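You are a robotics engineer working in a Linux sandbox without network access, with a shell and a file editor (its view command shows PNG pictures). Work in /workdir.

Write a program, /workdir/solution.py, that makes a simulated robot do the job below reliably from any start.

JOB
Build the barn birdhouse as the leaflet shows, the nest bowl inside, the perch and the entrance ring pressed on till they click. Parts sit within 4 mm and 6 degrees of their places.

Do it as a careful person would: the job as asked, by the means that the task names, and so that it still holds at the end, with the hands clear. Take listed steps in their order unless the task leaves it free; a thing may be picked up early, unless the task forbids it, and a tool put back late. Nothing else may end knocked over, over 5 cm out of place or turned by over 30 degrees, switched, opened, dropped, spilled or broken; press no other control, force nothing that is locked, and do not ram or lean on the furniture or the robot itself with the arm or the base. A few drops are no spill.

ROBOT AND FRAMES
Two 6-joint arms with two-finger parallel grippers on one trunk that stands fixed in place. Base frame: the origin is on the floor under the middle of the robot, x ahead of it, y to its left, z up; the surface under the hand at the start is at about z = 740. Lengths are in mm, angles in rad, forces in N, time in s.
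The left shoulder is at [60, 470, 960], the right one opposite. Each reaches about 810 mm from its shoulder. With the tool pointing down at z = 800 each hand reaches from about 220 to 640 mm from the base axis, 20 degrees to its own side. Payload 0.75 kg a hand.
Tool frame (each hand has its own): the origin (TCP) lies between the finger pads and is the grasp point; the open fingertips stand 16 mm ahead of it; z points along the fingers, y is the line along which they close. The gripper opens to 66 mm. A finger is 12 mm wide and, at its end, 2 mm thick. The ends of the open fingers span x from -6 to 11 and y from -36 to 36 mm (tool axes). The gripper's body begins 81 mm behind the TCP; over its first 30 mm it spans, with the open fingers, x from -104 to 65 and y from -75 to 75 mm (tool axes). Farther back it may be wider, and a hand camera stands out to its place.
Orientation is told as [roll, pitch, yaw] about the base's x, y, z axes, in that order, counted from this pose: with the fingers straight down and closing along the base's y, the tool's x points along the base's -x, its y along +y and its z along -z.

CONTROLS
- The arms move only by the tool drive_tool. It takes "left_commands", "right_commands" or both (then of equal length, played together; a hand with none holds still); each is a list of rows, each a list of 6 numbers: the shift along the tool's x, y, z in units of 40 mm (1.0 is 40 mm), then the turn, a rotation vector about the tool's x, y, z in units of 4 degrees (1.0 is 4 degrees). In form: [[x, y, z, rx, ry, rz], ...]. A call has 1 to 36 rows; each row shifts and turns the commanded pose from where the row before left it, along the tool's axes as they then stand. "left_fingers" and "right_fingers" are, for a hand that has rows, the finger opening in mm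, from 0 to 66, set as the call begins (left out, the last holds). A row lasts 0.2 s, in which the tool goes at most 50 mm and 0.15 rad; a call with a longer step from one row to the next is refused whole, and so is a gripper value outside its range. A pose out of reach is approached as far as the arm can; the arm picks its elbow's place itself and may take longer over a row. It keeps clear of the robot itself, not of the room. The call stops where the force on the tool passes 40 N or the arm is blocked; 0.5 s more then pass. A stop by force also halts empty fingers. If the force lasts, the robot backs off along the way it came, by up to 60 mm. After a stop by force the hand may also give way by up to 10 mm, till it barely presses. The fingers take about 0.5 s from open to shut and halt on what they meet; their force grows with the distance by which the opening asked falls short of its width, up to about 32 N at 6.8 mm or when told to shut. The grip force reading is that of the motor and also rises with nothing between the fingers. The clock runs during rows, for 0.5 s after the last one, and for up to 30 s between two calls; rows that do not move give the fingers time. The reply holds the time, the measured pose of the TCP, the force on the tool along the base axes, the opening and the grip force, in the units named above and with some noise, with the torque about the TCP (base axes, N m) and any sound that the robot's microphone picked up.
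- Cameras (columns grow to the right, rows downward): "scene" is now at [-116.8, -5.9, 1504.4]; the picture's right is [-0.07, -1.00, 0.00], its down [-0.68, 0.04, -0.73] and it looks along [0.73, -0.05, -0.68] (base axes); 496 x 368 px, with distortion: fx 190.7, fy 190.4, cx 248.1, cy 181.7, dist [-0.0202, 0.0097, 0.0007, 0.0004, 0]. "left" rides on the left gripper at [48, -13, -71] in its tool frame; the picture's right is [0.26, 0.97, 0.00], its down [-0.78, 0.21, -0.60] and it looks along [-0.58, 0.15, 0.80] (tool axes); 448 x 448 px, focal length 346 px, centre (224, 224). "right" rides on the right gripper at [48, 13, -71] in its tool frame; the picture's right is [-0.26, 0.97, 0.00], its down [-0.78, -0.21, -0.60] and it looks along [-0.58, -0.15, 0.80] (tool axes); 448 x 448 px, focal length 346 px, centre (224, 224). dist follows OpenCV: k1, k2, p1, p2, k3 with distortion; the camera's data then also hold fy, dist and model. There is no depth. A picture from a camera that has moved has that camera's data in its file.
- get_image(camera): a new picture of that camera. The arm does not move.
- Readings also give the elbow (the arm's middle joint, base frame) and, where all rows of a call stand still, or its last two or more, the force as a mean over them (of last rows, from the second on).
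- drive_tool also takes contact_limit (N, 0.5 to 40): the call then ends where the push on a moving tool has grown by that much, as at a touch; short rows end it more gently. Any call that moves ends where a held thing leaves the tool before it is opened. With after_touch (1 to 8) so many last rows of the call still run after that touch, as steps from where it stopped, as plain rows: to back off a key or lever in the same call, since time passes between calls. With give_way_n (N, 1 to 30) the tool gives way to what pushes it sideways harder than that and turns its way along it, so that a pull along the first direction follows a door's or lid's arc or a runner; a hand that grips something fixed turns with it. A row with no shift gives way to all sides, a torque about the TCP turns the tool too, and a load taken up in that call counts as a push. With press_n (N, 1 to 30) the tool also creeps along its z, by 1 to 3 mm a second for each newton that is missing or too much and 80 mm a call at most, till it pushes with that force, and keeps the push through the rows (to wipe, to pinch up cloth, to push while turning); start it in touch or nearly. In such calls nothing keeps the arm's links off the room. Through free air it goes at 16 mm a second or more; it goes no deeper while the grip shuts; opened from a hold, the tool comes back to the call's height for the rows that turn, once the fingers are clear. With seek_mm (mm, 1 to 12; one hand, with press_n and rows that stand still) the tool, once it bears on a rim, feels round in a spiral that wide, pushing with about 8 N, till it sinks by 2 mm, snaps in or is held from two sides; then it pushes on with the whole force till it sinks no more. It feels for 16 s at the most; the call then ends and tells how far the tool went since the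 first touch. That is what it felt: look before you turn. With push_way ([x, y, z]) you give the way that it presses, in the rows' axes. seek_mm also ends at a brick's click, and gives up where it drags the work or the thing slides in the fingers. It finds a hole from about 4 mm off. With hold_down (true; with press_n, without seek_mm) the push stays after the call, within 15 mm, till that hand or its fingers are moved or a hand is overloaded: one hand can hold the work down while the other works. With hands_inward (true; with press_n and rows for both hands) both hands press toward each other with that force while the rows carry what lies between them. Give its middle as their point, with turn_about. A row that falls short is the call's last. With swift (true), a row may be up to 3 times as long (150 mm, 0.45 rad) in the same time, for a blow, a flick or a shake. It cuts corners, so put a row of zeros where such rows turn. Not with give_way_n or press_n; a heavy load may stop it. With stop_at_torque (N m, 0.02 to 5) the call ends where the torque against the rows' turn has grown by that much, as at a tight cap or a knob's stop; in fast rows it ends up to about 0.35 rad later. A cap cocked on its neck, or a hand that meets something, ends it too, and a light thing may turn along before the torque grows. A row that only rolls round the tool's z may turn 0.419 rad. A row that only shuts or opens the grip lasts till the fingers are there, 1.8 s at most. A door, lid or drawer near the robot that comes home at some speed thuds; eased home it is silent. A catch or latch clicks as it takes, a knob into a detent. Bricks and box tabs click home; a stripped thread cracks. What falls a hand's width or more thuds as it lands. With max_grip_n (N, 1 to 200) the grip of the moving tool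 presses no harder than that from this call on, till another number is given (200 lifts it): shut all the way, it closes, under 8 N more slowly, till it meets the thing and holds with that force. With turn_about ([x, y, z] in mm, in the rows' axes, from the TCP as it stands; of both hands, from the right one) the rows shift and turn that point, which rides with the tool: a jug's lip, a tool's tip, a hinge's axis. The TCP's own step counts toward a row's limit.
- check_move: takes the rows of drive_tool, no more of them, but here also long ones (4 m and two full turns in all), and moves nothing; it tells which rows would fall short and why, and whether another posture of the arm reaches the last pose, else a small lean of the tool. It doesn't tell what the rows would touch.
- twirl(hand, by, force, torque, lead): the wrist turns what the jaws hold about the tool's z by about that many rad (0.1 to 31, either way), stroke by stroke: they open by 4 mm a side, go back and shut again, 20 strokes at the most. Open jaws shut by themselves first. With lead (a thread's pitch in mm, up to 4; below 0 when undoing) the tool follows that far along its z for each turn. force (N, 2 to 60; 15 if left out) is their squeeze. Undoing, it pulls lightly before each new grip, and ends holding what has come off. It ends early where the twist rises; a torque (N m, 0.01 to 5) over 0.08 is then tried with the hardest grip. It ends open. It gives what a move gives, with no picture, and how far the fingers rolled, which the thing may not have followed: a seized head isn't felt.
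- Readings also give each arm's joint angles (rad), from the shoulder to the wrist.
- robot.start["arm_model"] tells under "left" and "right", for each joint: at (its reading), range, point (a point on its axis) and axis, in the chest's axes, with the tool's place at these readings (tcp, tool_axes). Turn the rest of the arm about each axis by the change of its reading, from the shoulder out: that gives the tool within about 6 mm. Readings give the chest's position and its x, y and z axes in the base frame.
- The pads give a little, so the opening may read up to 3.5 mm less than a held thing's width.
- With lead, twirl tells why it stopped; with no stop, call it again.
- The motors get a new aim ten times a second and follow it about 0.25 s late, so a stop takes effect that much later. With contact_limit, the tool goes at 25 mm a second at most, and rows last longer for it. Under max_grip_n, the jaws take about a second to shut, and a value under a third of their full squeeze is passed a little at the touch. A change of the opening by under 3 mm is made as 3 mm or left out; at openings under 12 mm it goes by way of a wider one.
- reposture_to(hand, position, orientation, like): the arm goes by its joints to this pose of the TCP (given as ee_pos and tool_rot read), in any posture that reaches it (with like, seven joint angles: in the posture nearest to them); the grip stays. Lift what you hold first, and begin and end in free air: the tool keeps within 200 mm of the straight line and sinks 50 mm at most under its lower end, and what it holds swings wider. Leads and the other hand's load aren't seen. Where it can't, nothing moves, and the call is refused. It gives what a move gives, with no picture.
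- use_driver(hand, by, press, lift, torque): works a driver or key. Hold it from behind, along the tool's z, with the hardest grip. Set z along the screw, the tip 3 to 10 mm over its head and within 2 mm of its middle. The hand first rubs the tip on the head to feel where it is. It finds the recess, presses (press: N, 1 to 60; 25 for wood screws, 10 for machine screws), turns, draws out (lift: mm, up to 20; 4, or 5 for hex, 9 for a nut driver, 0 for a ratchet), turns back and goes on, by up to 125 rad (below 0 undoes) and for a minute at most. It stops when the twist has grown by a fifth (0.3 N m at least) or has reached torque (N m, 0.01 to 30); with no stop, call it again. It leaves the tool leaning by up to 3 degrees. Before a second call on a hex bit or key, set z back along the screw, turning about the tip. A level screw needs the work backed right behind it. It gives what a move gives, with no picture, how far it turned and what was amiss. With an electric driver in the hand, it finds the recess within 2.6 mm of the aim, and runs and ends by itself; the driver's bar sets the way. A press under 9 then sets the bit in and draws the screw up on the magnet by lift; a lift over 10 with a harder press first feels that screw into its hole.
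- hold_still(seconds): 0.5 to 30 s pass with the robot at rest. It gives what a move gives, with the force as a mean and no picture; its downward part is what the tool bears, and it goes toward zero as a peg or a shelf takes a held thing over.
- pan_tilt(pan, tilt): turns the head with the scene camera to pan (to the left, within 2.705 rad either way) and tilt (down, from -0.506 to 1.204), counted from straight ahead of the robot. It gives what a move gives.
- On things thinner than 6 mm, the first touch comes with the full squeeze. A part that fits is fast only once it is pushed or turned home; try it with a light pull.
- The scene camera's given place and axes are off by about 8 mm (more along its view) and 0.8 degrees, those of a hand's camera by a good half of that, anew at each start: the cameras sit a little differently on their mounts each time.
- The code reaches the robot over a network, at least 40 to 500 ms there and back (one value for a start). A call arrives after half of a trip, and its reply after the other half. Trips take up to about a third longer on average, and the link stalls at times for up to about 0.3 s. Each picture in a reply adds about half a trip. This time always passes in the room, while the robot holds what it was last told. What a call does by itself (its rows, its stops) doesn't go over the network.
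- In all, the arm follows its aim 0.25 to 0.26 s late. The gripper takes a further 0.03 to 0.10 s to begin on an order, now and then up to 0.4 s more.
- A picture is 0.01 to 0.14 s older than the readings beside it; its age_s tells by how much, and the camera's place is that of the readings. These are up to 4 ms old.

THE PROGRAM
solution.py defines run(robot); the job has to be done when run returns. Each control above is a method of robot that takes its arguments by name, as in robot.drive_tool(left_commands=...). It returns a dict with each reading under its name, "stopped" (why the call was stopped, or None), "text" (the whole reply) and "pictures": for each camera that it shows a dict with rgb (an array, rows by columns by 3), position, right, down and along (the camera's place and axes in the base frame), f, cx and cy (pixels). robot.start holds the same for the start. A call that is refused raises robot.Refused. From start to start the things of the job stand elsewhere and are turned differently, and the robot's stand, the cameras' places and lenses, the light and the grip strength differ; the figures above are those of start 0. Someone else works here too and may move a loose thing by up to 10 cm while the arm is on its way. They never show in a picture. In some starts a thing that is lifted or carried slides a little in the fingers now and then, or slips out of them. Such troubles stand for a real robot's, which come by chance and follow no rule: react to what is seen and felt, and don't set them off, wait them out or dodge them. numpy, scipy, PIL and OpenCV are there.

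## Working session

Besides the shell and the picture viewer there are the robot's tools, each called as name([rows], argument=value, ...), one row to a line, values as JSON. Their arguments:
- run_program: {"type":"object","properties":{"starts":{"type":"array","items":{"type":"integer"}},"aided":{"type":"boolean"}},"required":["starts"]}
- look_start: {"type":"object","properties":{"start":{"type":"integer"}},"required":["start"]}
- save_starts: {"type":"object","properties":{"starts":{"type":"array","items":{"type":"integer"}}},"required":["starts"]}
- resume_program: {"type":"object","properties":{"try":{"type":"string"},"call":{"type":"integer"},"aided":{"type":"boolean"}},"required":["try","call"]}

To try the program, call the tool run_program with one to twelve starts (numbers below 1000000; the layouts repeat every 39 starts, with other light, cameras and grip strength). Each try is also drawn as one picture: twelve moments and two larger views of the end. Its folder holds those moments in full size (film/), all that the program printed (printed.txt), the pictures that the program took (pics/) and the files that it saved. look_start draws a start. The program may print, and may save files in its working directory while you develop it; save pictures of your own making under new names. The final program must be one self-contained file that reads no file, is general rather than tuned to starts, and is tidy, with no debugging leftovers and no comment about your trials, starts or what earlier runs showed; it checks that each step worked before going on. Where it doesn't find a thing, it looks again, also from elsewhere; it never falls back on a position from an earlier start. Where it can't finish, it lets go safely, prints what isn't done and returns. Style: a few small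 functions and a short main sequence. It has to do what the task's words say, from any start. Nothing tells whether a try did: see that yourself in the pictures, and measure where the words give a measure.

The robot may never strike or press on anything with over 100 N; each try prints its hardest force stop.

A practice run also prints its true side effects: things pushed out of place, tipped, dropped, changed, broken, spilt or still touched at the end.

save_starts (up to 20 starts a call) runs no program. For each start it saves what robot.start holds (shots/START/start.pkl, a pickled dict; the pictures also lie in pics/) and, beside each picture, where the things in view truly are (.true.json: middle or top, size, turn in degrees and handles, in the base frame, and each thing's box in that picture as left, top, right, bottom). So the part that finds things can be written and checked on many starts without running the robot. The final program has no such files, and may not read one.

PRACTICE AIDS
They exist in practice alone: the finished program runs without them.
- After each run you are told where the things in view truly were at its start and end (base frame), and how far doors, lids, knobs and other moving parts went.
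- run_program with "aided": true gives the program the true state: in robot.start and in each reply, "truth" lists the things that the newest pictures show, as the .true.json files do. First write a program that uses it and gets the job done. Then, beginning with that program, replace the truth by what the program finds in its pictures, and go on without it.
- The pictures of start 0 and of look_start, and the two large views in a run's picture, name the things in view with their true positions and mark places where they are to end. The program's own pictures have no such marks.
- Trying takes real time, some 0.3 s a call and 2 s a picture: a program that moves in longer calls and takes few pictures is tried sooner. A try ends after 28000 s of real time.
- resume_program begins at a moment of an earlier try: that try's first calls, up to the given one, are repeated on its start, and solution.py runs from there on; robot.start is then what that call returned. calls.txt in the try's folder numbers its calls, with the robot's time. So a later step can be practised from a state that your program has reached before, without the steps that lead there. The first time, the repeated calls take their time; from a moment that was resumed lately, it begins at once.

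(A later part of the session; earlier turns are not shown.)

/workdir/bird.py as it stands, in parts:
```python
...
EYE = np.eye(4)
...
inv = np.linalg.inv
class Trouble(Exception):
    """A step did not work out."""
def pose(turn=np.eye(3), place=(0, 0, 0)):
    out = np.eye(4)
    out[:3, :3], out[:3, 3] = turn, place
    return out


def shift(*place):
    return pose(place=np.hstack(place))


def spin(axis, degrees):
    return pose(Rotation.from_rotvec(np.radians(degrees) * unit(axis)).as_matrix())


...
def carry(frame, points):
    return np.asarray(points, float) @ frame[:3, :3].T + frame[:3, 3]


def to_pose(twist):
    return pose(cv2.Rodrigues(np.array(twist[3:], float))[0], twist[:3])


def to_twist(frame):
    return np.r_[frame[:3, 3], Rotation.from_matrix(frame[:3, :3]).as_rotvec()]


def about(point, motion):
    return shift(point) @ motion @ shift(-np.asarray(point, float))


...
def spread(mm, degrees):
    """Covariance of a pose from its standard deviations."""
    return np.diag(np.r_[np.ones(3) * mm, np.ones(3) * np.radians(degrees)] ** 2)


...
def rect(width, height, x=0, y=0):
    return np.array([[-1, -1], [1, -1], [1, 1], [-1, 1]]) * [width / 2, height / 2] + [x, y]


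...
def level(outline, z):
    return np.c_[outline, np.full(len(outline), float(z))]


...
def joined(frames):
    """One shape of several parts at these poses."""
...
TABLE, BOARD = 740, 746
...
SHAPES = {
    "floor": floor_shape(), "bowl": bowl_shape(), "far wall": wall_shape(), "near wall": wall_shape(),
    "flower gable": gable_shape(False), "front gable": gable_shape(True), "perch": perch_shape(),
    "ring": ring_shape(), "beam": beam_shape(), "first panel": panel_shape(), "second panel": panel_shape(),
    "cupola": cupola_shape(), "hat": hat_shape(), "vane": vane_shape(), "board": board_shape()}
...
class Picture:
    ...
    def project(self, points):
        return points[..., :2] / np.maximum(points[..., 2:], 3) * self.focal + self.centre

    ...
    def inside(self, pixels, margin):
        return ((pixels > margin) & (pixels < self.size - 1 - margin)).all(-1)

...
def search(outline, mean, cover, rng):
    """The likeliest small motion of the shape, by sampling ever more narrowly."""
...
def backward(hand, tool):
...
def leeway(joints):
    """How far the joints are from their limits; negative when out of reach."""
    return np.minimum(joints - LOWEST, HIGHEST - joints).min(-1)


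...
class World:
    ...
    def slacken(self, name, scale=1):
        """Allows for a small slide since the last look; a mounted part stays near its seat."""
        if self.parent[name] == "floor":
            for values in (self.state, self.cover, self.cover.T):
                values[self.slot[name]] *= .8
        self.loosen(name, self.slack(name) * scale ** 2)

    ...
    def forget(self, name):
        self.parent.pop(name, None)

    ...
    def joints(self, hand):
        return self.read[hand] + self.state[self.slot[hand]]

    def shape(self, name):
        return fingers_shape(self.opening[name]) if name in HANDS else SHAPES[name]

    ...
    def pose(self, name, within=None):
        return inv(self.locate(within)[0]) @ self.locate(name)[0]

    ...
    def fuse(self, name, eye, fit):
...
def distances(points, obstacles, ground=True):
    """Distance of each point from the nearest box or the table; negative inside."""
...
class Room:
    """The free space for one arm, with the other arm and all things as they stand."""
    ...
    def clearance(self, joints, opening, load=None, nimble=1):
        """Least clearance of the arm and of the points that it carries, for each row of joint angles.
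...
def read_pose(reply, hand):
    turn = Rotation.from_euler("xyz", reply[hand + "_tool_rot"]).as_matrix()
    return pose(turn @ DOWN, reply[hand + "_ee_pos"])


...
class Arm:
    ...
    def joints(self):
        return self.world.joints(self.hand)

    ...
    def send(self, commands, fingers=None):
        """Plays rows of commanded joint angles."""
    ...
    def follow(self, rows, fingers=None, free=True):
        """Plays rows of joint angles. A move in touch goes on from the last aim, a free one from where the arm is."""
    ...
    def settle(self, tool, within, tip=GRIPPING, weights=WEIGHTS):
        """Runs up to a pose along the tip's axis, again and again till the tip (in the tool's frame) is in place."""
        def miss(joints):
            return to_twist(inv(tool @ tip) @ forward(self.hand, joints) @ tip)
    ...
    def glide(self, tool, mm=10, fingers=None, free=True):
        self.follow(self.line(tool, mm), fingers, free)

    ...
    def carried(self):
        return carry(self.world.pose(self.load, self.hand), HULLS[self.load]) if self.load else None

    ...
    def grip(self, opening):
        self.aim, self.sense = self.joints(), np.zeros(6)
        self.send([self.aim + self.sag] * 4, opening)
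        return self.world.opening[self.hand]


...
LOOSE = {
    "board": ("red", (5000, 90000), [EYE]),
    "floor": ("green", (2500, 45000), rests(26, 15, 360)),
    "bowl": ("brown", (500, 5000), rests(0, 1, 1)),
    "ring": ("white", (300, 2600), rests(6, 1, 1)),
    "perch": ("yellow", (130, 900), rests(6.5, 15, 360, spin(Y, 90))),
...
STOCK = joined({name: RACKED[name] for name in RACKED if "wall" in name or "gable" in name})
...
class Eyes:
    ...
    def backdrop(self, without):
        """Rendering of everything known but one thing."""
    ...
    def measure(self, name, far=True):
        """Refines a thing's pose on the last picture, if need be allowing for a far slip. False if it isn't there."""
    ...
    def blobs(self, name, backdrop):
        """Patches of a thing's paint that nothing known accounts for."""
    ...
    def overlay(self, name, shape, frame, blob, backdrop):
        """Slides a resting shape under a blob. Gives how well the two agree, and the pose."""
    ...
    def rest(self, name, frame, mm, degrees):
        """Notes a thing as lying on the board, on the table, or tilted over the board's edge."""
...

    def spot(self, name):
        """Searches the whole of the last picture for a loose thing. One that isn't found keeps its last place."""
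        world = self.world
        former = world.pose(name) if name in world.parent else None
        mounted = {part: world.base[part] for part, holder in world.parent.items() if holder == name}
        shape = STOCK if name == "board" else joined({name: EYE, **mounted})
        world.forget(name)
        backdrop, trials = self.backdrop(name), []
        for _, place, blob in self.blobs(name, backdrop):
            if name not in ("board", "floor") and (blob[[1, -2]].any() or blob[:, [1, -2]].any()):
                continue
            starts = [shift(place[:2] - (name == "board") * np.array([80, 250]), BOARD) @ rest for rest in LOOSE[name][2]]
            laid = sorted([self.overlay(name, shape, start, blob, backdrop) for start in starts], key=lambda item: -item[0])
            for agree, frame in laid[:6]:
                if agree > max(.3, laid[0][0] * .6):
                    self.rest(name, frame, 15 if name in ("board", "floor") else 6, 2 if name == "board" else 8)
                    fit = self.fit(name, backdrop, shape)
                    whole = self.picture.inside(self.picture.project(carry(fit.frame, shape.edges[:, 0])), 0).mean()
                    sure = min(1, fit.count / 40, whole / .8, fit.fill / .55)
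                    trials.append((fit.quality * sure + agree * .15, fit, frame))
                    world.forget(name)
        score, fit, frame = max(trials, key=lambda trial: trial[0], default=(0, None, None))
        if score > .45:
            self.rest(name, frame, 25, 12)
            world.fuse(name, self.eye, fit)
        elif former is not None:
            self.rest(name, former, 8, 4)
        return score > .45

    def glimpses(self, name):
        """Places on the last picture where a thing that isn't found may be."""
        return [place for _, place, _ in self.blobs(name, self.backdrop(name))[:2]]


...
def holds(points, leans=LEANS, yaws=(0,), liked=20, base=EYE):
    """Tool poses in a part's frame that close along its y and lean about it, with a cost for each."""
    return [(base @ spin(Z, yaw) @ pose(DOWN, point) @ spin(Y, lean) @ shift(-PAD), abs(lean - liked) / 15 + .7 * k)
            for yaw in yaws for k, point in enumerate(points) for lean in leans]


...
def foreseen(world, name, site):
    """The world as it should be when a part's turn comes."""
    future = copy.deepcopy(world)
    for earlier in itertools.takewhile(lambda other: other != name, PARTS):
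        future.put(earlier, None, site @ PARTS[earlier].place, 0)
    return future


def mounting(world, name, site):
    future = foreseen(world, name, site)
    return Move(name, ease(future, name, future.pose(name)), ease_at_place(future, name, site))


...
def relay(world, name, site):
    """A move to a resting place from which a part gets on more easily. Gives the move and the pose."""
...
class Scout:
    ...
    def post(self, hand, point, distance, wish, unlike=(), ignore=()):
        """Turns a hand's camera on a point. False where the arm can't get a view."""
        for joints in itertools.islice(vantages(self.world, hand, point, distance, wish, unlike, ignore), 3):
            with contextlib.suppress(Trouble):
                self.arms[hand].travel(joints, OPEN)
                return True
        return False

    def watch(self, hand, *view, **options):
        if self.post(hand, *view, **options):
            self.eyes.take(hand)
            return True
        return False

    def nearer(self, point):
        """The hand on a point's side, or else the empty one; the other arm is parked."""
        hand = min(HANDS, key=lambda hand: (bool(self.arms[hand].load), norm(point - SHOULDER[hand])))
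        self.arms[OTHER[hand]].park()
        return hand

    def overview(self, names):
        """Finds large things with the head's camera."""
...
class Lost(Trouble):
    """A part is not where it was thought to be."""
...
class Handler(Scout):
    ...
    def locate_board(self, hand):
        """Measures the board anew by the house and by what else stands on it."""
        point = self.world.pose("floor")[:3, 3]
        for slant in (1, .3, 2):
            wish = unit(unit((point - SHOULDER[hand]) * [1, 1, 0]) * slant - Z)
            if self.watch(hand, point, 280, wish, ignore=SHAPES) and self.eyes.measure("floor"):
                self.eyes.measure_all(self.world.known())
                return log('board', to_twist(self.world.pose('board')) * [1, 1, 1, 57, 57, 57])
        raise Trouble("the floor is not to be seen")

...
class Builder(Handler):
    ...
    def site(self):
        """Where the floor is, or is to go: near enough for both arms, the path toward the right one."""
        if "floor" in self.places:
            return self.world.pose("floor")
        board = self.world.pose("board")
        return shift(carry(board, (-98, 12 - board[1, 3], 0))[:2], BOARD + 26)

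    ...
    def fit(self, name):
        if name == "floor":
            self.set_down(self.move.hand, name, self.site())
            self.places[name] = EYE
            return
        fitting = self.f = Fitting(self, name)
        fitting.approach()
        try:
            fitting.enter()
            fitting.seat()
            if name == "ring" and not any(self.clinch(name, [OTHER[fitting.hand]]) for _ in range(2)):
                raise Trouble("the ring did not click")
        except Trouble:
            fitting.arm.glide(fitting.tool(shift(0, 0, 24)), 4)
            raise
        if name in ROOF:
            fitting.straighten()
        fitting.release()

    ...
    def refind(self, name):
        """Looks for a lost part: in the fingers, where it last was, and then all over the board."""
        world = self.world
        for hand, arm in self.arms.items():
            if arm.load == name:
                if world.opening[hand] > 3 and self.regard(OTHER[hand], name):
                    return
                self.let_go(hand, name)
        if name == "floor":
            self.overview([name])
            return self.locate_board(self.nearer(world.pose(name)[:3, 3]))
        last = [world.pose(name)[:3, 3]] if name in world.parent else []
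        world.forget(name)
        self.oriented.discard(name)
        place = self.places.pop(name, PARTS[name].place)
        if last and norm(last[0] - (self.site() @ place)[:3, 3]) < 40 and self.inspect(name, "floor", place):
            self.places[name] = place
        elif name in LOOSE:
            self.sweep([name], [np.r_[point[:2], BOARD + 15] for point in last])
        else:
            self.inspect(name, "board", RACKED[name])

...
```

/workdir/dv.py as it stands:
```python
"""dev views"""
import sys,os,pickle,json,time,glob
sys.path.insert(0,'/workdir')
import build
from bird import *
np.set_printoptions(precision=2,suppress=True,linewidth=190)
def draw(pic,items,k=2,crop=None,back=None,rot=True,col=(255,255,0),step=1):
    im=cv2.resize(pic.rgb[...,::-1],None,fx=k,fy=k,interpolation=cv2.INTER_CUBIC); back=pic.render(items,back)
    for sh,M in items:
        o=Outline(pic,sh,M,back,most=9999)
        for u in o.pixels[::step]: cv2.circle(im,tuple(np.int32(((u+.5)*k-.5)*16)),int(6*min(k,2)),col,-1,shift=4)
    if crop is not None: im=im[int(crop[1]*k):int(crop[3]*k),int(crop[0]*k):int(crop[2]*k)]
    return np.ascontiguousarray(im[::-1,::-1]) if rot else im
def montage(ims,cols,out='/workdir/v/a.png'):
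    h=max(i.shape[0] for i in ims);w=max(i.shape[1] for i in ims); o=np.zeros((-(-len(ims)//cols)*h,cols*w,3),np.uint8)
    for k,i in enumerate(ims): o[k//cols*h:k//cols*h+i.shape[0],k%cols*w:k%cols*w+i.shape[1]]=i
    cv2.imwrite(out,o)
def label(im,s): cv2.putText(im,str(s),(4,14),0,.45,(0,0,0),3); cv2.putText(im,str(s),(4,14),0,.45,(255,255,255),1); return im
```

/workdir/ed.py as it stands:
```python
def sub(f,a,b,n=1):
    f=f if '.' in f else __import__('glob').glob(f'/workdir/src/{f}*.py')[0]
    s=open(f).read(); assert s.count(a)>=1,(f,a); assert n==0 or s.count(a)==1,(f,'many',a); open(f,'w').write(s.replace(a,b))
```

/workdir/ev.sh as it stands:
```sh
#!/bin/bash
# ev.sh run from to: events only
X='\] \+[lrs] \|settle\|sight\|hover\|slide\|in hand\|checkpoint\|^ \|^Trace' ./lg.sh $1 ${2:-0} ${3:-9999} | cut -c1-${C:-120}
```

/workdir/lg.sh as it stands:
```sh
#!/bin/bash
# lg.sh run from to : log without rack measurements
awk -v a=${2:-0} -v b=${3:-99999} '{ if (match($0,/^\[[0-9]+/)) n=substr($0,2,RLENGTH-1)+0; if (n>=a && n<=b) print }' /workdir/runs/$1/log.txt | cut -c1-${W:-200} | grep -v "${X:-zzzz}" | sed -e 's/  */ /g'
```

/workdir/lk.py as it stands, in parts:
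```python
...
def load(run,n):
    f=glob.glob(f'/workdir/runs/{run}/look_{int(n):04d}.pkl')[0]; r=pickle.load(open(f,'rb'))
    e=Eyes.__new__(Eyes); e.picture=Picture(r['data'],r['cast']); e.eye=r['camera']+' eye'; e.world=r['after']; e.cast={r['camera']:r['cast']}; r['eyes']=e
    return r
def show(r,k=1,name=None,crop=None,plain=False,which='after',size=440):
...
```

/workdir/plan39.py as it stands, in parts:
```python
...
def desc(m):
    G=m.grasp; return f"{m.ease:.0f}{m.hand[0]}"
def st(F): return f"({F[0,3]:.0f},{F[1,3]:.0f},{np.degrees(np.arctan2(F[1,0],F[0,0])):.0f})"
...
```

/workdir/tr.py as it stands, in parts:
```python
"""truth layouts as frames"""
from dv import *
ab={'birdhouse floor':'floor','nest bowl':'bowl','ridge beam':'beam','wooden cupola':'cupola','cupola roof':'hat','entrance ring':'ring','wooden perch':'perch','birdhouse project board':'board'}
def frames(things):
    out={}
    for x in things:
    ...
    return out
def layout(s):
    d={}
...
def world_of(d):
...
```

```bash
cd /workdir && cp -r src src_c7 && cat > e1.py <<'EOF'
from ed import sub
# arm
sub('s6','''        self.heard = ""
        for first in''','''        for first in''')
sub('s6','''        self.command, self.load = read_pose(robot.start, hand), None''','''        self.command, self.load, self.heard = read_pose(robot.start, hand), None, ""''')
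sub('s6','''        self.aim, self.sense = self.joints(), np.zeros(6)
        self.send([self.aim + self.sag] * 4, opening)
        return self.world.opening[self.hand]''','''        """Sets the fingers, again if that is stopped. Gives the width that they reach."""
        self.heard = ""
        for _ in range(3):
            self.aim, self.sense = self.joints(), np.zeros(6)
            with contextlib.suppress(Trouble):
                self.send([self.aim + self.sag] * 4, opening)
                break
        return self.world.opening[self.hand]''')
sub('s6','''        opening = max(self.world.opening[self.hand], fingers or 0)
''','''        if leeway(goal) < -.06:
            raise Trouble(f"the {self.hand} arm does not reach that far")
        opening = max(self.world.opening[self.hand], fingers or 0)
''')
sub('s6','pace * min(a[2], b[2], 1))','pace * np.clip(min(a[2], b[2]), .4, 1))')
sub('s6','''        for limit in within * np.linspace(1, 1.8, 7):
''','''        for turn, limit in enumerate(within * np.linspace(1, 1.8, 7)):
''')
sub('s6','''            if norm(miss(self.joints()) * weights) < limit * (resting or within > .7) or norm(miss(self.joints())[:3]) > 7:
                return''','''            left = miss(self.joints())
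            if norm(left * weights) < limit * (resting or within > .7) or turn and norm(left[:3]) > 7:
                return''')
# plan
sub('s8','play=11, lift=45','play=8, lift=42')
sub('s8','holds([(0, 0, 16.5)], yaws=(0, 90))','holds([(0, 0, 18.5)], yaws=(0, 90))')
sub('s8','''                  spare=holds([(0, 0, 2.5)], LEANS[2:], (0, 180), 10, spin(Y, -90))),''','''                  play=16, spare=holds([(x, 0, 2.5) for x in (0, 10, -10)], LEANS[2:], (0, 180), 10, spin(Y, -90))),''')
sub('s8','''# For the parts that click: the middle of the squeeze, how far the fingers stay back from it, their opening,
# their width at the click, and the leans.
PINCHES = {"perch": ((0, -73, PEG), 7, OPEN, 43, [15]), "ring": ((0, -61, HOLE), 21, 42, 19, range(-50, 51, 5))}''',
'''# For the parts that click: how the fingers lie for the squeeze, how far they stay back from its middle,
# their opening, and their width at the click.
PINCHES = {"perch": (holds([(0, 0, 0)], (15,), (180,), 15, shift(0, -73, PEG)), 7, OPEN, 43),
           "ring": (holds([(0, 0, 0)], range(-50, -19, 5), (0,), -40, shift(0, -61, HOLE)), 21, 42, 19)}''')
sub('s8','''    (point, short, opening, _, leans), options = PINCHES[name], []
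    for hand, (grasp, cost) in itertools.product(hands, holds([(0, 0, 0)], leans, (0, 180), 50, shift(point))):''','''    (grasps, short, opening, _), options = PINCHES[name], []
    for hand, (grasp, cost) in itertools.product(hands, grasps):''')
sub('s8','''def handle(world''','''def skid(world, hand, load):
    """Joint rows that slide the gripped floor over the board till the shoulder has the strength to lift it."""
    tool, room, options = world.pose(hand), Room(world, hand, ["floor"]), []
    for angle, steps in itertools.product(range(0, 360, 15), range(1, 18)):
        rows = backward(hand, [shift(spin(Z, angle)[:3, 0] * 10 * k + Z * 8) @ tool for k in range(steps)])
        options.append((max(rows[-1, 1] - 1.06, 0) * 200 + steps, len(options), rows))
    least = min(room.clearance(options[0][2], 29, load)[0] - .5, 6)
    return next(rows for *_, rows in sorted(options) if room.clearance(rows, 29, load).min() > least)


def handle(world''')
# build
sub('sa','''        if (inv(tool(0)) @ arm.tool())[2, 3] < -3.5 or gap(tool(0), arm.tool())[0] > 6:''','''        if (inv(tool(0)) @ arm.tool())[2, 3] < (-5.5 if back else -3.5) or gap(tool(0), arm.tool())[0] > 7:''')
sub('sa','''        world.put(name, hand, inv(move.grasp), spread(.8, .8))
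        arm.load, arm.unladen = name, arm.sag
''','''        askew = to_twist(shift(-PAD) @ inv(tool(0)) @ arm.tool() @ shift(PAD)) * [1, 0, 1, 0, 1, 0]
        world.put(name, hand, inv(move.grasp @ about(PAD, to_pose(askew))), spread(.8, .8))
        arm.load, arm.unladen = name, arm.sag
        if name == "floor":
            arm.sag = arm.sag + LADEN
            arm.follow(skid(world, hand, arm.carried()), free=False)
            log('skid', arm.joints())
''')
sub('s6','''ROW_UNITS =''','''LADEN = np.array([0, -.03, -.005, 0, 0, 0])
ROW_UNITS =''')
EOF
python e1.py && cat > t9.py <<'EOF'
from tr import *
for s in map(int,sys.argv[1:]):
    d=layout(s); w=world_of(d); b=d['board']; site=shift(b[0,3]-98,12,772)
    for n in SMALL:
        if n not in d: continue
        fut=foreseen(w,n,site); near=distances(carry(d[n],HULLS[n]),(inv(np.array([site@shift(0,-10,0)])),np.array([[80,90,100.]])),False).min()
        if near<12 or near<60 and mounting(fut,n,site).ease<2:
            m,F=relay(w,n,site); w.put(n,None,F,0)
    m=mounting(w,'floor',site); tag='direct'
    if m.ease<=1: m,F=relay(w,'floor',site); tag='relay'
    T=w.pose('floor')@m.grasp; q=backward(m.hand,T); w.read[m.hand]=q
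    t0=time.time(); rows=skid(w,m.hand,carry(inv(m.grasp),HULLS['floor']))
    qs=backward(m.hand,(site@m.turn if tag=='direct' else F)@m.grasp)
    print(s,tag,m.hand[0],f'{m.ease:.0f}',f'sh {q[1]:.2f} -> {rows[-1,1]:.2f} in {len(rows)*10-10} mm, leeway {leeway(rows).min():.2f}; end sh {qs[1]:.2f}',f'{time.time()-t0:.1f}s',flush=True)
EOF
python t9.py 5 12 14 20 23 27 31 4 32 1 3 7
```

```text
5 relay l 3 sh 1.31 -> 1.06 in 60 mm, leeway 0.08; end sh 0.96 0.1s
12 relay r 8 sh 1.19 -> 1.07 in 40 mm, leeway 0.19; end sh 1.22 0.4s
14 relay r 5 sh 1.28 -> 1.06 in 80 mm, leeway 0.11; end sh 1.22 0.4s
20 direct l 5 sh 1.27 -> 1.06 in 50 mm, leeway 0.11; end sh 1.14 0.2s
23 relay l 6 sh 1.26 -> 1.06 in 60 mm, leeway 0.13; end sh 1.00 0.3s
27 direct r 9 sh 1.18 -> 1.06 in 40 mm, leeway 0.20; end sh 1.02 0.2s
31 direct r 10 sh 1.06 -> 1.04 in 0 mm, leeway 0.33; end sh 1.02 0.1s
4 direct r 10 sh 0.94 -> 0.92 in 0 mm, leeway 0.40; end sh 1.05 0.1s
32 direct r 11 sh 0.94 -> 0.92 in 0 mm, leeway 0.45; end sh 1.04 0.1s
1 direct r 11 sh 0.95 -> 0.94 in 0 mm, leeway 0.43; end sh 0.99 0.1s
3 direct r 8 sh 1.14 -> 1.06 in 20 mm, leeway 0.24; end sh 1.18 0.1s
7 direct r 11 sh 1.05 -> 1.03 in 0 mm, leeway 0.34; end sh 1.07 0.1s
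```

```bash
cd /workdir && cat > e1.py <<'EOF'
from ed import sub
sub('s8','''        values.append(value / (1 + awkward))''','''        awkward += np.maximum(joints[:, :, 0, 1] - 1.05, 0) * 8 * (name == "floor")
        values.append(value / (1 + awkward))''')
sub('sa','''        return -carry(self.reached(), level(rect(*self.part.half * 1.6), 0))[:, 2].max()
''','''        corners = carry(self.reached(), level(rect(*self.part.half * 1.6), 0))
        beside = self.name == "perch" and norm(corners.mean(0)[:2]) > 3
        return 0 if beside else -corners[:, 2].max()
''')
sub('sa','''        if self.name not in ("bowl", *PINCHES) and self.builder.post(''','''        if self.name in PINCHES:
            wish = self.world.pose("floor")[:3, :3] @ (X - Z * .4)
        if self.name != "bowl" and self.builder.post(''')
sub('sa','''attempt // 3 if self.name in ROOF else attempt + 1''','''attempt // 3 if self.name in (*ROOF, "perch") else attempt + 1''')
sub('sa','''        arm, opening, clear = self.arms[hand], PINCHES[name][2], (148 - grasp[2, 3]) / -grasp[2, 2]
''','''        arm, (opening, width), clear = self.arms[hand], PINCHES[name][2:], (148 - grasp[2, 3]) / -grasp[2, 2]
''')
sub('sa','''        with contextlib.suppress(Trouble):
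            arm.glide(tool(0), 7)
            arm.settle(tool(0), 1)
            if gap(tool(0), arm.tool())[0] < 4:
                arm.grip(0)
''','''        reached = opening
        with contextlib.suppress(Trouble):
            arm.glide(tool(0), 7)
            arm.settle(tool(0), 1)
            if gap(tool(0), arm.tool())[0] < 4:
                reached = arm.grip(width - 9)
''')
sub('sa','''        self.world.slacken("floor", 2)
        return name in self.snapped''','''        self.world.slacken("floor", 2)
        if reached < width - 5 and name not in self.snapped:
            raise Lost(name)
        return name in self.snapped''')
EOF
python e1.py; python t9.py 5 12 14 20 23 27 31 3; cat > t10.py <<'EOF'
from lk import *
run=sys.argv[1]
for n in sys.argv[2:]:
    r=load(run,n); e=r['eyes']; w=e.world=r['before']
    print(n,r['camera'],'floor',w.pose('floor')[:3,3] if 'floor' in w.parent else None,[k for k in w.parent if w.parent[k]=='floor'])
    w.forget('floor'); bd=e.backdrop('floor')
    print([(int(a),p.round()) for a,p,_ in e.blobs('floor',bd)])
EOF
./ev.sh 029_start71 220 300 | tail -30; python t10.py 029_start71 231 278 289; python lk.py 029_start71 231 278 289
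```

```text
5 relay l 1 sh 1.31 -> 1.06 in 60 mm, leeway 0.08; end sh 0.96 0.1s
12 relay r 11 sh 1.06 -> 1.04 in 0 mm, leeway 0.30; end sh 1.05 0.1s
14 relay r 2 sh 1.28 -> 1.06 in 80 mm, leeway 0.11; end sh 1.22 0.2s
20 direct l 2 sh 1.27 -> 1.06 in 50 mm, leeway 0.11; end sh 1.14 0.1s
23 relay l 3 sh 1.26 -> 1.06 in 60 mm, leeway 0.13; end sh 1.00 0.2s
27 direct r 5 sh 1.18 -> 1.06 in 40 mm, leeway 0.20; end sh 1.02 0.1s
31 direct r 11 sh 1.04 -> 1.02 in 0 mm, leeway 0.31; end sh 1.02 0.1s
3 direct r 5 sh 1.14 -> 1.06 in 20 mm, leeway 0.24; end sh 1.18 0.1s
[223 465s] haul [-50. 0. 0.] [0. 0. 0.] [-5.5, 2.5, 0.7]
[224 467s] haul [-38.68 -1.98 -0.38] [-16. 0. 0.] [19.8, -5.8, -5.6]
[225 468s] haul [-24.39 -3.82 -0.15] [-31.98 -0.82 -0.16] [20.0, -5.1, -5.6]
[226 470s] haul [-10.48 -3.75 -0.58] [-47.78 -3.3 -0.26] [19.2, -1.7, -5.2]
[227 472s] haul [-3.03 -2.88 -0.45] [-58.26 -7.04 -0.83] [18.9, -1.9, -4.7]
[227 472s] board moved [-46.52 2.87 0. ] 5.34427549781235
[231 480s] board [ 524.11 -124.93 743.97 -0.15 -0.09 4. ]
[231 480s] plan flower gable left 7.7 z [ 0.64 -0. -0.77]
[240 497s] gripped flower gable 7.3 [-0.68 0.14 1.1 -0.01 0.02 -0.09]
[265 540s] off flower gable 1.2 0.2
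[265 540s] plan front gable left -4.4 z [ 0.87 -0. -0.5 ]
[272 564s] haul [-28. 0. 0.] [0. 0. 0.] [1.4, -1.0, -0.3]
[273 566s] haul [-17.63 -2.19 -0.18] [-16. 0. 0.] [17.7, -5.8, -5.5]
[274 568s] haul [-3.37 -3.25 -0.18] [-31.88 -1.97 -0.16] [17.2, -3.4, -4.2]
[274 568s] board moved [-24.33 3.28 0. ] 2.793561496677596
[278 576s] board [ 512.49 -122.69 743.91 -0.12 -0.1 5.68]
[278 576s] plan front gable left 0.5 z [ 0.77 -0. -0.64]
[283 587s] haul [-28. 0. 0.] [0. 0. 0.] [-1.5, 0.1, -0.3]
[284 588s] haul [-17.8 -2.16 -0.06] [-16. 0. 0.] [16.8, -5.7, -6.5]
[285 590s] haul [-3.19 -3.69 -0.46] [-31.88 -1.92 -0.05] [16.2, -3.6, -7.3]
[285 590s] board moved [-24.51 3.7 0. ] 2.804116269004973
[289 598s] board [ 501.62 -118.95 743.92 -0.11 -0.1 7.67]
[289 598s] plan front gable left 5.7 z [ 0.64 -0. -0.77]
[296 612s] gripped front gable 7.3 [ 0.78 0.38 -0.56 -0.54 0.15 0.24]
231 left floor [423.04   1.56 770.09] ['far wall', 'near wall', 'bowl']
[(6465, array([375.,  34., 761.]))]
278 left floor [402.81   2.45 770.09] ['far wall', 'near wall', 'flower gable', 'bowl']
[(5667, array([355.,  30., 761.]))]
289 left floor [387.51   2.45 770.17] ['far wall', 'near wall', 'flower gable', 'bowl']
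[(5604, array([339.,  29., 761.]))]
```

View /workdir/v/a.png

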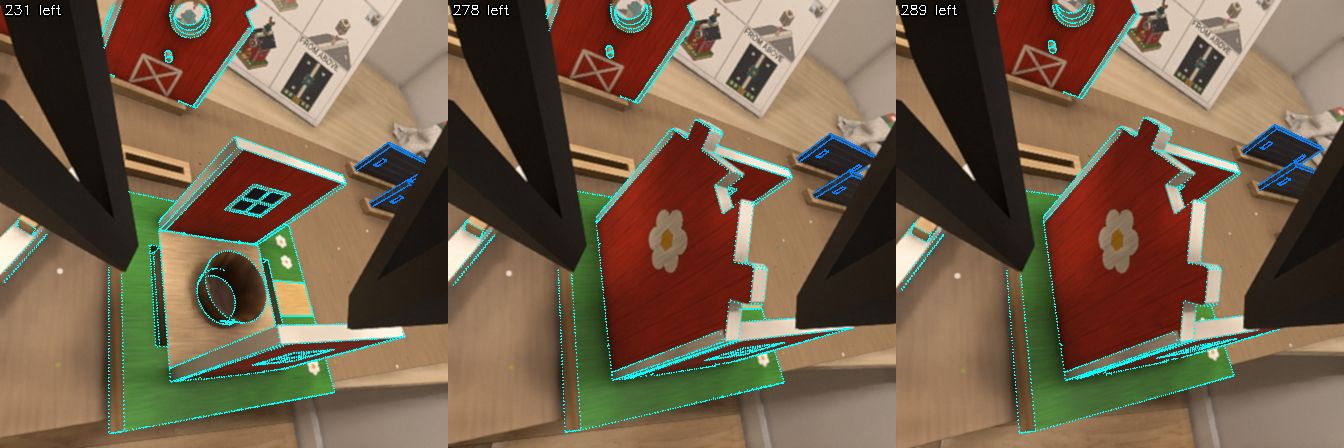

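```bash
cd /workdir && cat > e1.py <<'EOF'
from ed import sub
sub('s8','''        awkward += np.maximum(joints[:, :, 0, 1] - 1.05, 0) * 8 * (name == "floor")
''','''        if name == "floor":
            value = np.minimum(value, np.maximum(75 - 60 * joints[:, :, 0, 1], 4))
''')
EOF
python e1.py; python t9.py 5 12 14 20 23 27 3; cat > t10.py <<'EOF'
from lk import *
import copy
run=sys.argv[1]
for n in sys.argv[2:]:
    r=load(run,n); e=r['eyes']; w=e.world=copy.deepcopy(r['after']); name='floor'
    former=w.pose(name); mounted={p:w.base[p] for p,h in w.parent.items() if h==name}; shape=joined({name:EYE,**mounted})
    w.forget('floor'); bd=e.backdrop('floor')
    for off in (EYE,shift(15,10,0)@spin(Z,6),shift(-25,20,0)@spin(Z,-10),shift(40,0,0),spin(Z,90)):
        e.rest(name,former@off,15,8); t=time.time(); fit=e.fit(name,bd,shape)
        whole=e.picture.inside(e.picture.project(carry(fit.frame,shape.edges[:,0])),0).mean()
        print(n,r['camera'],f'q{fit.quality:.2f} n{fit.count} whole{whole:.2f} fill{fit.fill:.2f}',np.round(gap(former,w.pose(e.eye)@fit.frame),1),f'{time.time()-t:.1f}s'); w.forget(name)
    for _,place,blob in e.blobs(name,bd):
        laid=sorted([e.overlay(name,shape,shift(place[:2],BOARD)@rest,blob,bd) for rest in LOOSE[name][2]],key=lambda i:-i[0])
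        print([(round(a,2),np.round(gap(former,f)).tolist()) for a,f in laid[:6]])
EOF
python t10.py 029_start71 231 289;  grep -l 'refind\|floor is not where' runs/029_start*/log.txt; grep -n -B2 -A6 'floor is not where' runs/029_start*/log.txt | cut -c1-140 | head -30
```

```text
5 relay l 2 sh 1.31 -> 1.06 in 60 mm, leeway 0.08; end sh 0.96 0.1s
12 relay r 11 sh 1.06 -> 1.04 in 0 mm, leeway 0.30; end sh 1.05 0.1s
14 relay r 3 sh 1.28 -> 1.06 in 80 mm, leeway 0.11; end sh 1.22 0.2s
20 direct l 3 sh 1.27 -> 1.06 in 50 mm, leeway 0.11; end sh 1.14 0.1s
23 relay l 3 sh 1.26 -> 1.06 in 60 mm, leeway 0.13; end sh 1.00 0.2s
27 direct r 3 sh 1.23 -> 1.06 in 40 mm, leeway 0.16; end sh 1.02 0.1s
3 direct r 3 sh 1.14 -> 1.06 in 20 mm, leeway 0.24; end sh 1.18 0.1s
231 left q0.56 n321 whole1.00 fill0.74 [0.4 0.1] 0.1s
231 left q0.56 n317 whole1.00 fill0.74 [0.5 0.1] 0.1s
231 left q0.57 n323 whole1.00 fill0.74 [0.3 0.1] 0.1s
231 left q0.57 n325 whole1.00 fill0.74 [0.6 0.2] 0.1s
231 left q0.16 n324 whole1.00 fill0.34 [ 1.4 89.9] 0.1s
[(np.float64(0.27), [54.0, 11.0]), (np.float64(0.27), [67.0, 154.0]), (np.float64(0.26), [44.0, 176.0]), (np.float64(0.25), [42.0, 4.0]), (np.float64(0.25), [49.0, 79.0]), (np.float64(0.24), [56.0, 139.0])]
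289 left q0.52 n343 whole1.00 fill0.74 [0.4 0.2] 0.1s
289 left q0.52 n338 whole1.00 fill0.74 [0.3 0.2] 0.1s
289 left q0.53 n340 whole1.00 fill0.75 [0.3 0.2] 0.1s
289 left q0.08 n308 whole1.00 fill0.37 [52.5  0.3] 0.1s
289 left q0.18 n309 whole1.00 fill0.50 [ 0.5 90.8] 0.1s
[(np.float64(0.23), [27.0, 98.0]), (np.float64(0.22), [51.0, 128.0]), (np.float64(0.21), [65.0, 143.0]), (np.float64(0.21), [78.0, 158.0]), (np.float64(0.21), [47.0, 157.0]), (np.float64(0.19), [57.0, 53.0])]
runs/029_start67/log.txt
runs/029_start67/log.txt-492-[362 746s]     r floor: NO q0.15 f0.20 n282 s1.2 d2.2/1.1
runs/029_start67/log.txt-493-[362 746s]     r front gable: NO q0.13 f0.19 n192 s1.3 d3.3/2.0
runs/029_start67/log.txt:494:[362 746s] TROUBLE the floor is not where it was
runs/029_start67/log.txt-495-[369 762s] Traceback (most recent call last):
runs/029_start67/log.txt-496-  File "/workdir/bird.py", line 1914, in mount
runs/029_start67/log.txt-497-    if self.advance(name):
runs/029_start67/log.txt-498-       ~~~~~~~~~~~~^^^^^^
runs/029_start67/log.txt-499-  File "/workdir/bird.py", line 1881, in advance
runs/029_start67/log.txt-500-    if not self.clinch(name, HANDS):
--
runs/029_start67/log.txt-502-  File "/workdir/bird.py", line 1623, in clinch
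runs/029_start67/log.txt-503-    raise Lost("floor")
runs/029_start67/log.txt:504:bird.Lost: the floor is not where it was
runs/029_start67/log.txt-505-
runs/029_start67/log.txt-506-During handling of the above exception, another exception occurred:
runs/029_start67/log.txt-507-
runs/029_start67/log.txt-508-Traceback (most recent call last):
runs/029_start67/log.txt-509-  File "/workdir/devrun.py", line 81, in whole
runs/029_start67/log.txt-510-    b.mount(name); checkpoint(b,name)
```

```bash
cd /workdir && cat > e1.py <<'EOF'
from ed import sub
s=open('src/s7_eyes.py').read()
a=s.index('    def spot(self, name):'); b=s.index('    def glimpses(')
s=s[:a]+'''    def guesses(self, name, shape, backdrop):
        """Resting poses under the patches of a thing's paint, each with how well it covers its patch."""
        for _, place, blob in self.blobs(name, backdrop):
            if name in ("board", "floor") or not (blob[[1, -2]].any() or blob[:, [1, -2]].any()):
                middle = shift(place[:2] - (name == "board") * np.array([80, 250]), BOARD)
                laid = [self.overlay(name, shape, middle @ rest, blob, backdrop) for rest in LOOSE[name][2]]
                laid.sort(key=lambda item: -item[0])
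                yield from [item for item in laid[:6] if item[0] > max(.3, laid[0][0] * .6)]

    def spot(self, name):
        """Searches the whole of the last picture for a loose thing. One that isn't found keeps its last place."""
        world = self.world
        former = world.pose(name) if name in world.parent else None
        mounted = {part: world.base[part] for part, holder in world.parent.items() if holder == name}
        shape = STOCK if name == "board" else joined({name: EYE, **mounted})
        world.forget(name)
        backdrop, trials = self.backdrop(name), []
        guesses = list(self.guesses(name, shape, backdrop))
        if name == "floor" and mounted:
            guesses += [(.7, shift(x, y, 0) @ former) for x, y in itertools.product((0, -40, 40), repeat=2)]
        for agree, frame in guesses:
            self.rest(name, frame, 15 if name in ("board", "floor") else 6, 2 if name == "board" else 8)
            fit = self.fit(name, backdrop, shape)
            whole = self.picture.inside(self.picture.project(carry(fit.frame, shape.edges[:, 0])), 0).mean()
            sure = min(1, fit.count / 40, whole / .8, fit.fill / .55)
            trials.append((fit.quality * sure + agree * .15, fit, frame))
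            world.forget(name)
        score, fit, frame = max(trials, key=lambda trial: trial[0], default=(0, None, None))
        if score > .45:
            self.rest(name, frame, 25, 12)
            world.fuse(name, self.eye, fit)
        elif former is not None:
            self.rest(name, former, 8, 4)
        return score > .45

'''+s[b:]
open('src/s7_eyes.py','w').write(s)
sub('sa','''            if self.watch(hand, point, 280, wish, ignore=SHAPES) and self.eyes.measure("floor"):''','''            if self.watch(hand, point, 280, wish, ignore=SHAPES) and (self.eyes.measure("floor") or self.eyes.spot("floor")):''')
sub('sa','''            self.overview([name])
            return self.locate_board(''','''            with contextlib.suppress(Trouble):
                self.overview([name])
            return self.locate_board(''')
EOF
python e1.py; cat > t10.py <<'EOF'
from lk import *
import copy
for run,n in (('029_start71',231),('029_start71',289),('029_start67',362),('029_start67',365),('029_start67',367),('029_start67',369)):
    try: r=load(run,n)
    except IndexError: continue
    e=r['eyes']; w=e.world=copy.deepcopy(r['before']); f=w.pose('floor'); t=time.time()
    print(run,n,r['camera'],e.spot('floor'),to_twist(inv(f)@w.pose('floor'))*[1,1,1,57,57,57],f'{time.time()-t:.1f}')
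EOF
python t10.py; cat > final.py <<'EOF'
"""bird.py -> final_solution.py without the dev logging"""
import ast,re,build
src=open('/workdir/bird.py').read()
src=re.sub(r'\n    def report\(self, tag\):\n.*\n','',src)
src=re.sub(r'return log\(.*\n','return\n',src)
src=re.sub(r'\n *(log\(|self\.report\(|self\.last, self\.scale =).*','',src)
src=src.replace('fitting = self.f = Fitting','fitting = Fitting')
src=re.sub(r'(\S)\n\n(# -{20,})',r'\1\n\n\n\2',src)
src=re.sub(r'(\S)\n\n(def run\()',r'\1\n\n\n\2',src)
ast.parse(src); assert not re.search(r'(?<![.\w])log\((?!red|blue)',src)
open('/workdir/final_solution.py','w').write(src); print(len(src.splitlines()),'lines; longest',max(map(len,src.splitlines())))
EOF
python final.py; python -m pyflakes final_solution.py 2>&1 | head
```

```text
029_start71 231 left True [-6.07  3.74  0.13  0.19  0.13 -1.81] 2.2
029_start71 289 left True [-1.44  1.32  0.12  0.1   0.19 -0.74] 2.4
029_start67 362 right False [ 0. -0.  0. -0.  0.  0.] 1.5
029_start67 365 scene False [ 0. -0.  0. -0.  0.  0.] 3.0
1988 lines; longest 141
python3.13: No module named pyflakesTraceback (most recent call last):
  File "/workdir/t10.py", line 6, in <module>
    e=r['eyes']; w=e.world=copy.deepcopy(r['before']); f=w.pose('floor'); t=time.time()
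                                                         ~~~~~~^^^^^^^^^
  File "/workdir/bird.py", line 684, in pose
    return inv(self.locate(within)[0]) @ self.locate(name)[0]
                                         ~~~~~~~~~~~^^^^^^
  File "/workdir/bird.py", line 678, in locate
    frame, slope = self.locate(self.parent[name])
                               ~~~~~~~~~~~^^^^^^
KeyError: 'floor'
```

```bash
cd /workdir && cat > t10.py <<'EOF'
from lk import *
import copy
r0=load('029_start67',362); w0=r0['before']; F=w0.pose('floor'); print(F[:3,3],[k for k in w0.parent if w0.parent[k]=='floor'])
ims=[]
for n in (365,367):
    r=load('029_start67',n); e=r['eyes']; w=e.world=copy.deepcopy(r['before']); name='floor'; e.rest(name,F,8,4)
    ims.append(show(dict(r,after=copy.deepcopy(w)),crop=(150,100,350,300))); e.world=w
    mounted={p:w.base[p] for p,h in w.parent.items() if h==name}; shape=joined({name:EYE,**mounted})
    w.forget('floor'); bd=e.backdrop('floor')
    for off in (EYE,shift(-40,0,0),shift(0,-40,0)):
        e.rest(name,F@off,15,8); fit=e.fit(name,bd,shape)
        print(n,r['camera'],f'q{fit.quality:.2f} n{fit.count} fill{fit.fill:.2f}',to_twist(inv(F)@w.pose(e.eye)@fit.frame)*[1,1,1,57,57,57]); w.forget(name)
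ims.append(show(r0)); montage(ims,3)
EOF
python t10.py
```

```text
[351.56  10.42 772.33] ['far wall', 'near wall', 'flower gable', 'front gable', 'perch', 'bowl']
365 scene q0.34 n360 fill0.44 [  8.27 -27.21   1.07  -0.68  -0.12  -2.34]
365 scene q0.37 n355 fill0.42 [  8.06 -27.13   1.8   -0.54  -0.45  -2.45]
365 scene q0.36 n344 fill0.44 [  8.54 -26.95   1.03  -0.42  -0.26  -2.07]
367 scene q0.38 n336 fill0.44 [  6.91 -31.41   0.95  -0.92  -0.15  -3.14]
367 scene q0.40 n336 fill0.44 [  5.87 -30.83   2.6   -0.72  -0.55  -2.66]
367 scene q0.40 n334 fill0.45 [  6.4  -30.16   1.44  -0.34  -0.16  -2.31]
```

View /workdir/v/a.png

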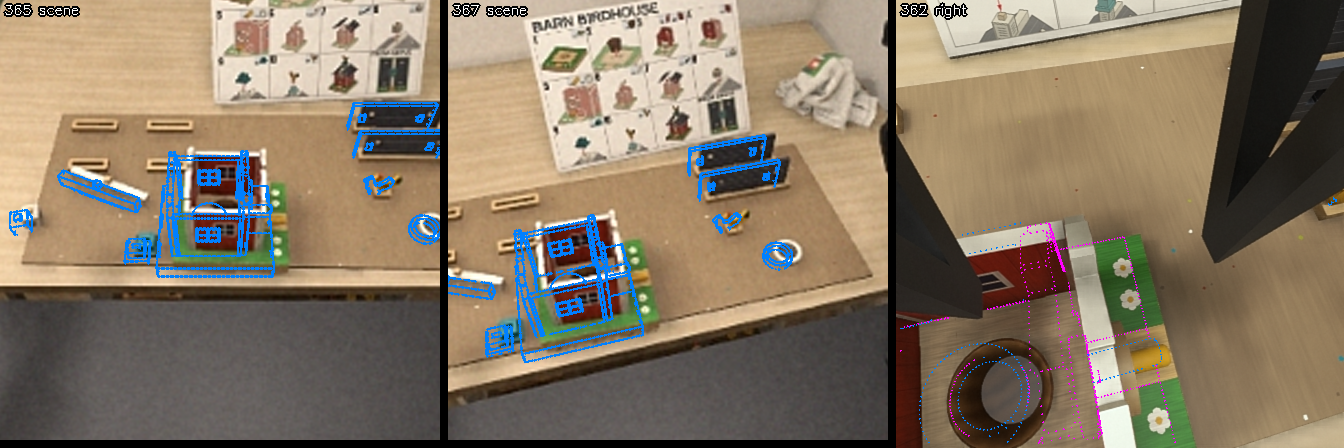

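```bash
cd /workdir && cat > e1.py <<'EOF'
from ed import sub
sub('sa','''            with contextlib.suppress(Trouble):
                self.overview([name])
            return self.locate_board(self.nearer(world.pose(name)[:3, 3]))''','''            hand = self.nearer(world.pose(name)[:3, 3])
            with contextlib.suppress(Trouble):
                return self.locate_board(hand)
            self.overview([name])
            return self.locate_board(hand)''')
sub('s7','guesses += [(.7, shift','guesses += [(1, shift')
sub('s7','fit.fill / .55)','fit.fill / .5)')
EOF
python e1.py; python final.py
cat solution.py
```

```text
1990 lines; longest 141
import sys; sys.path.insert(0,'/workdir')
from devrun import *
def run(robot):
    whole(robot)
```

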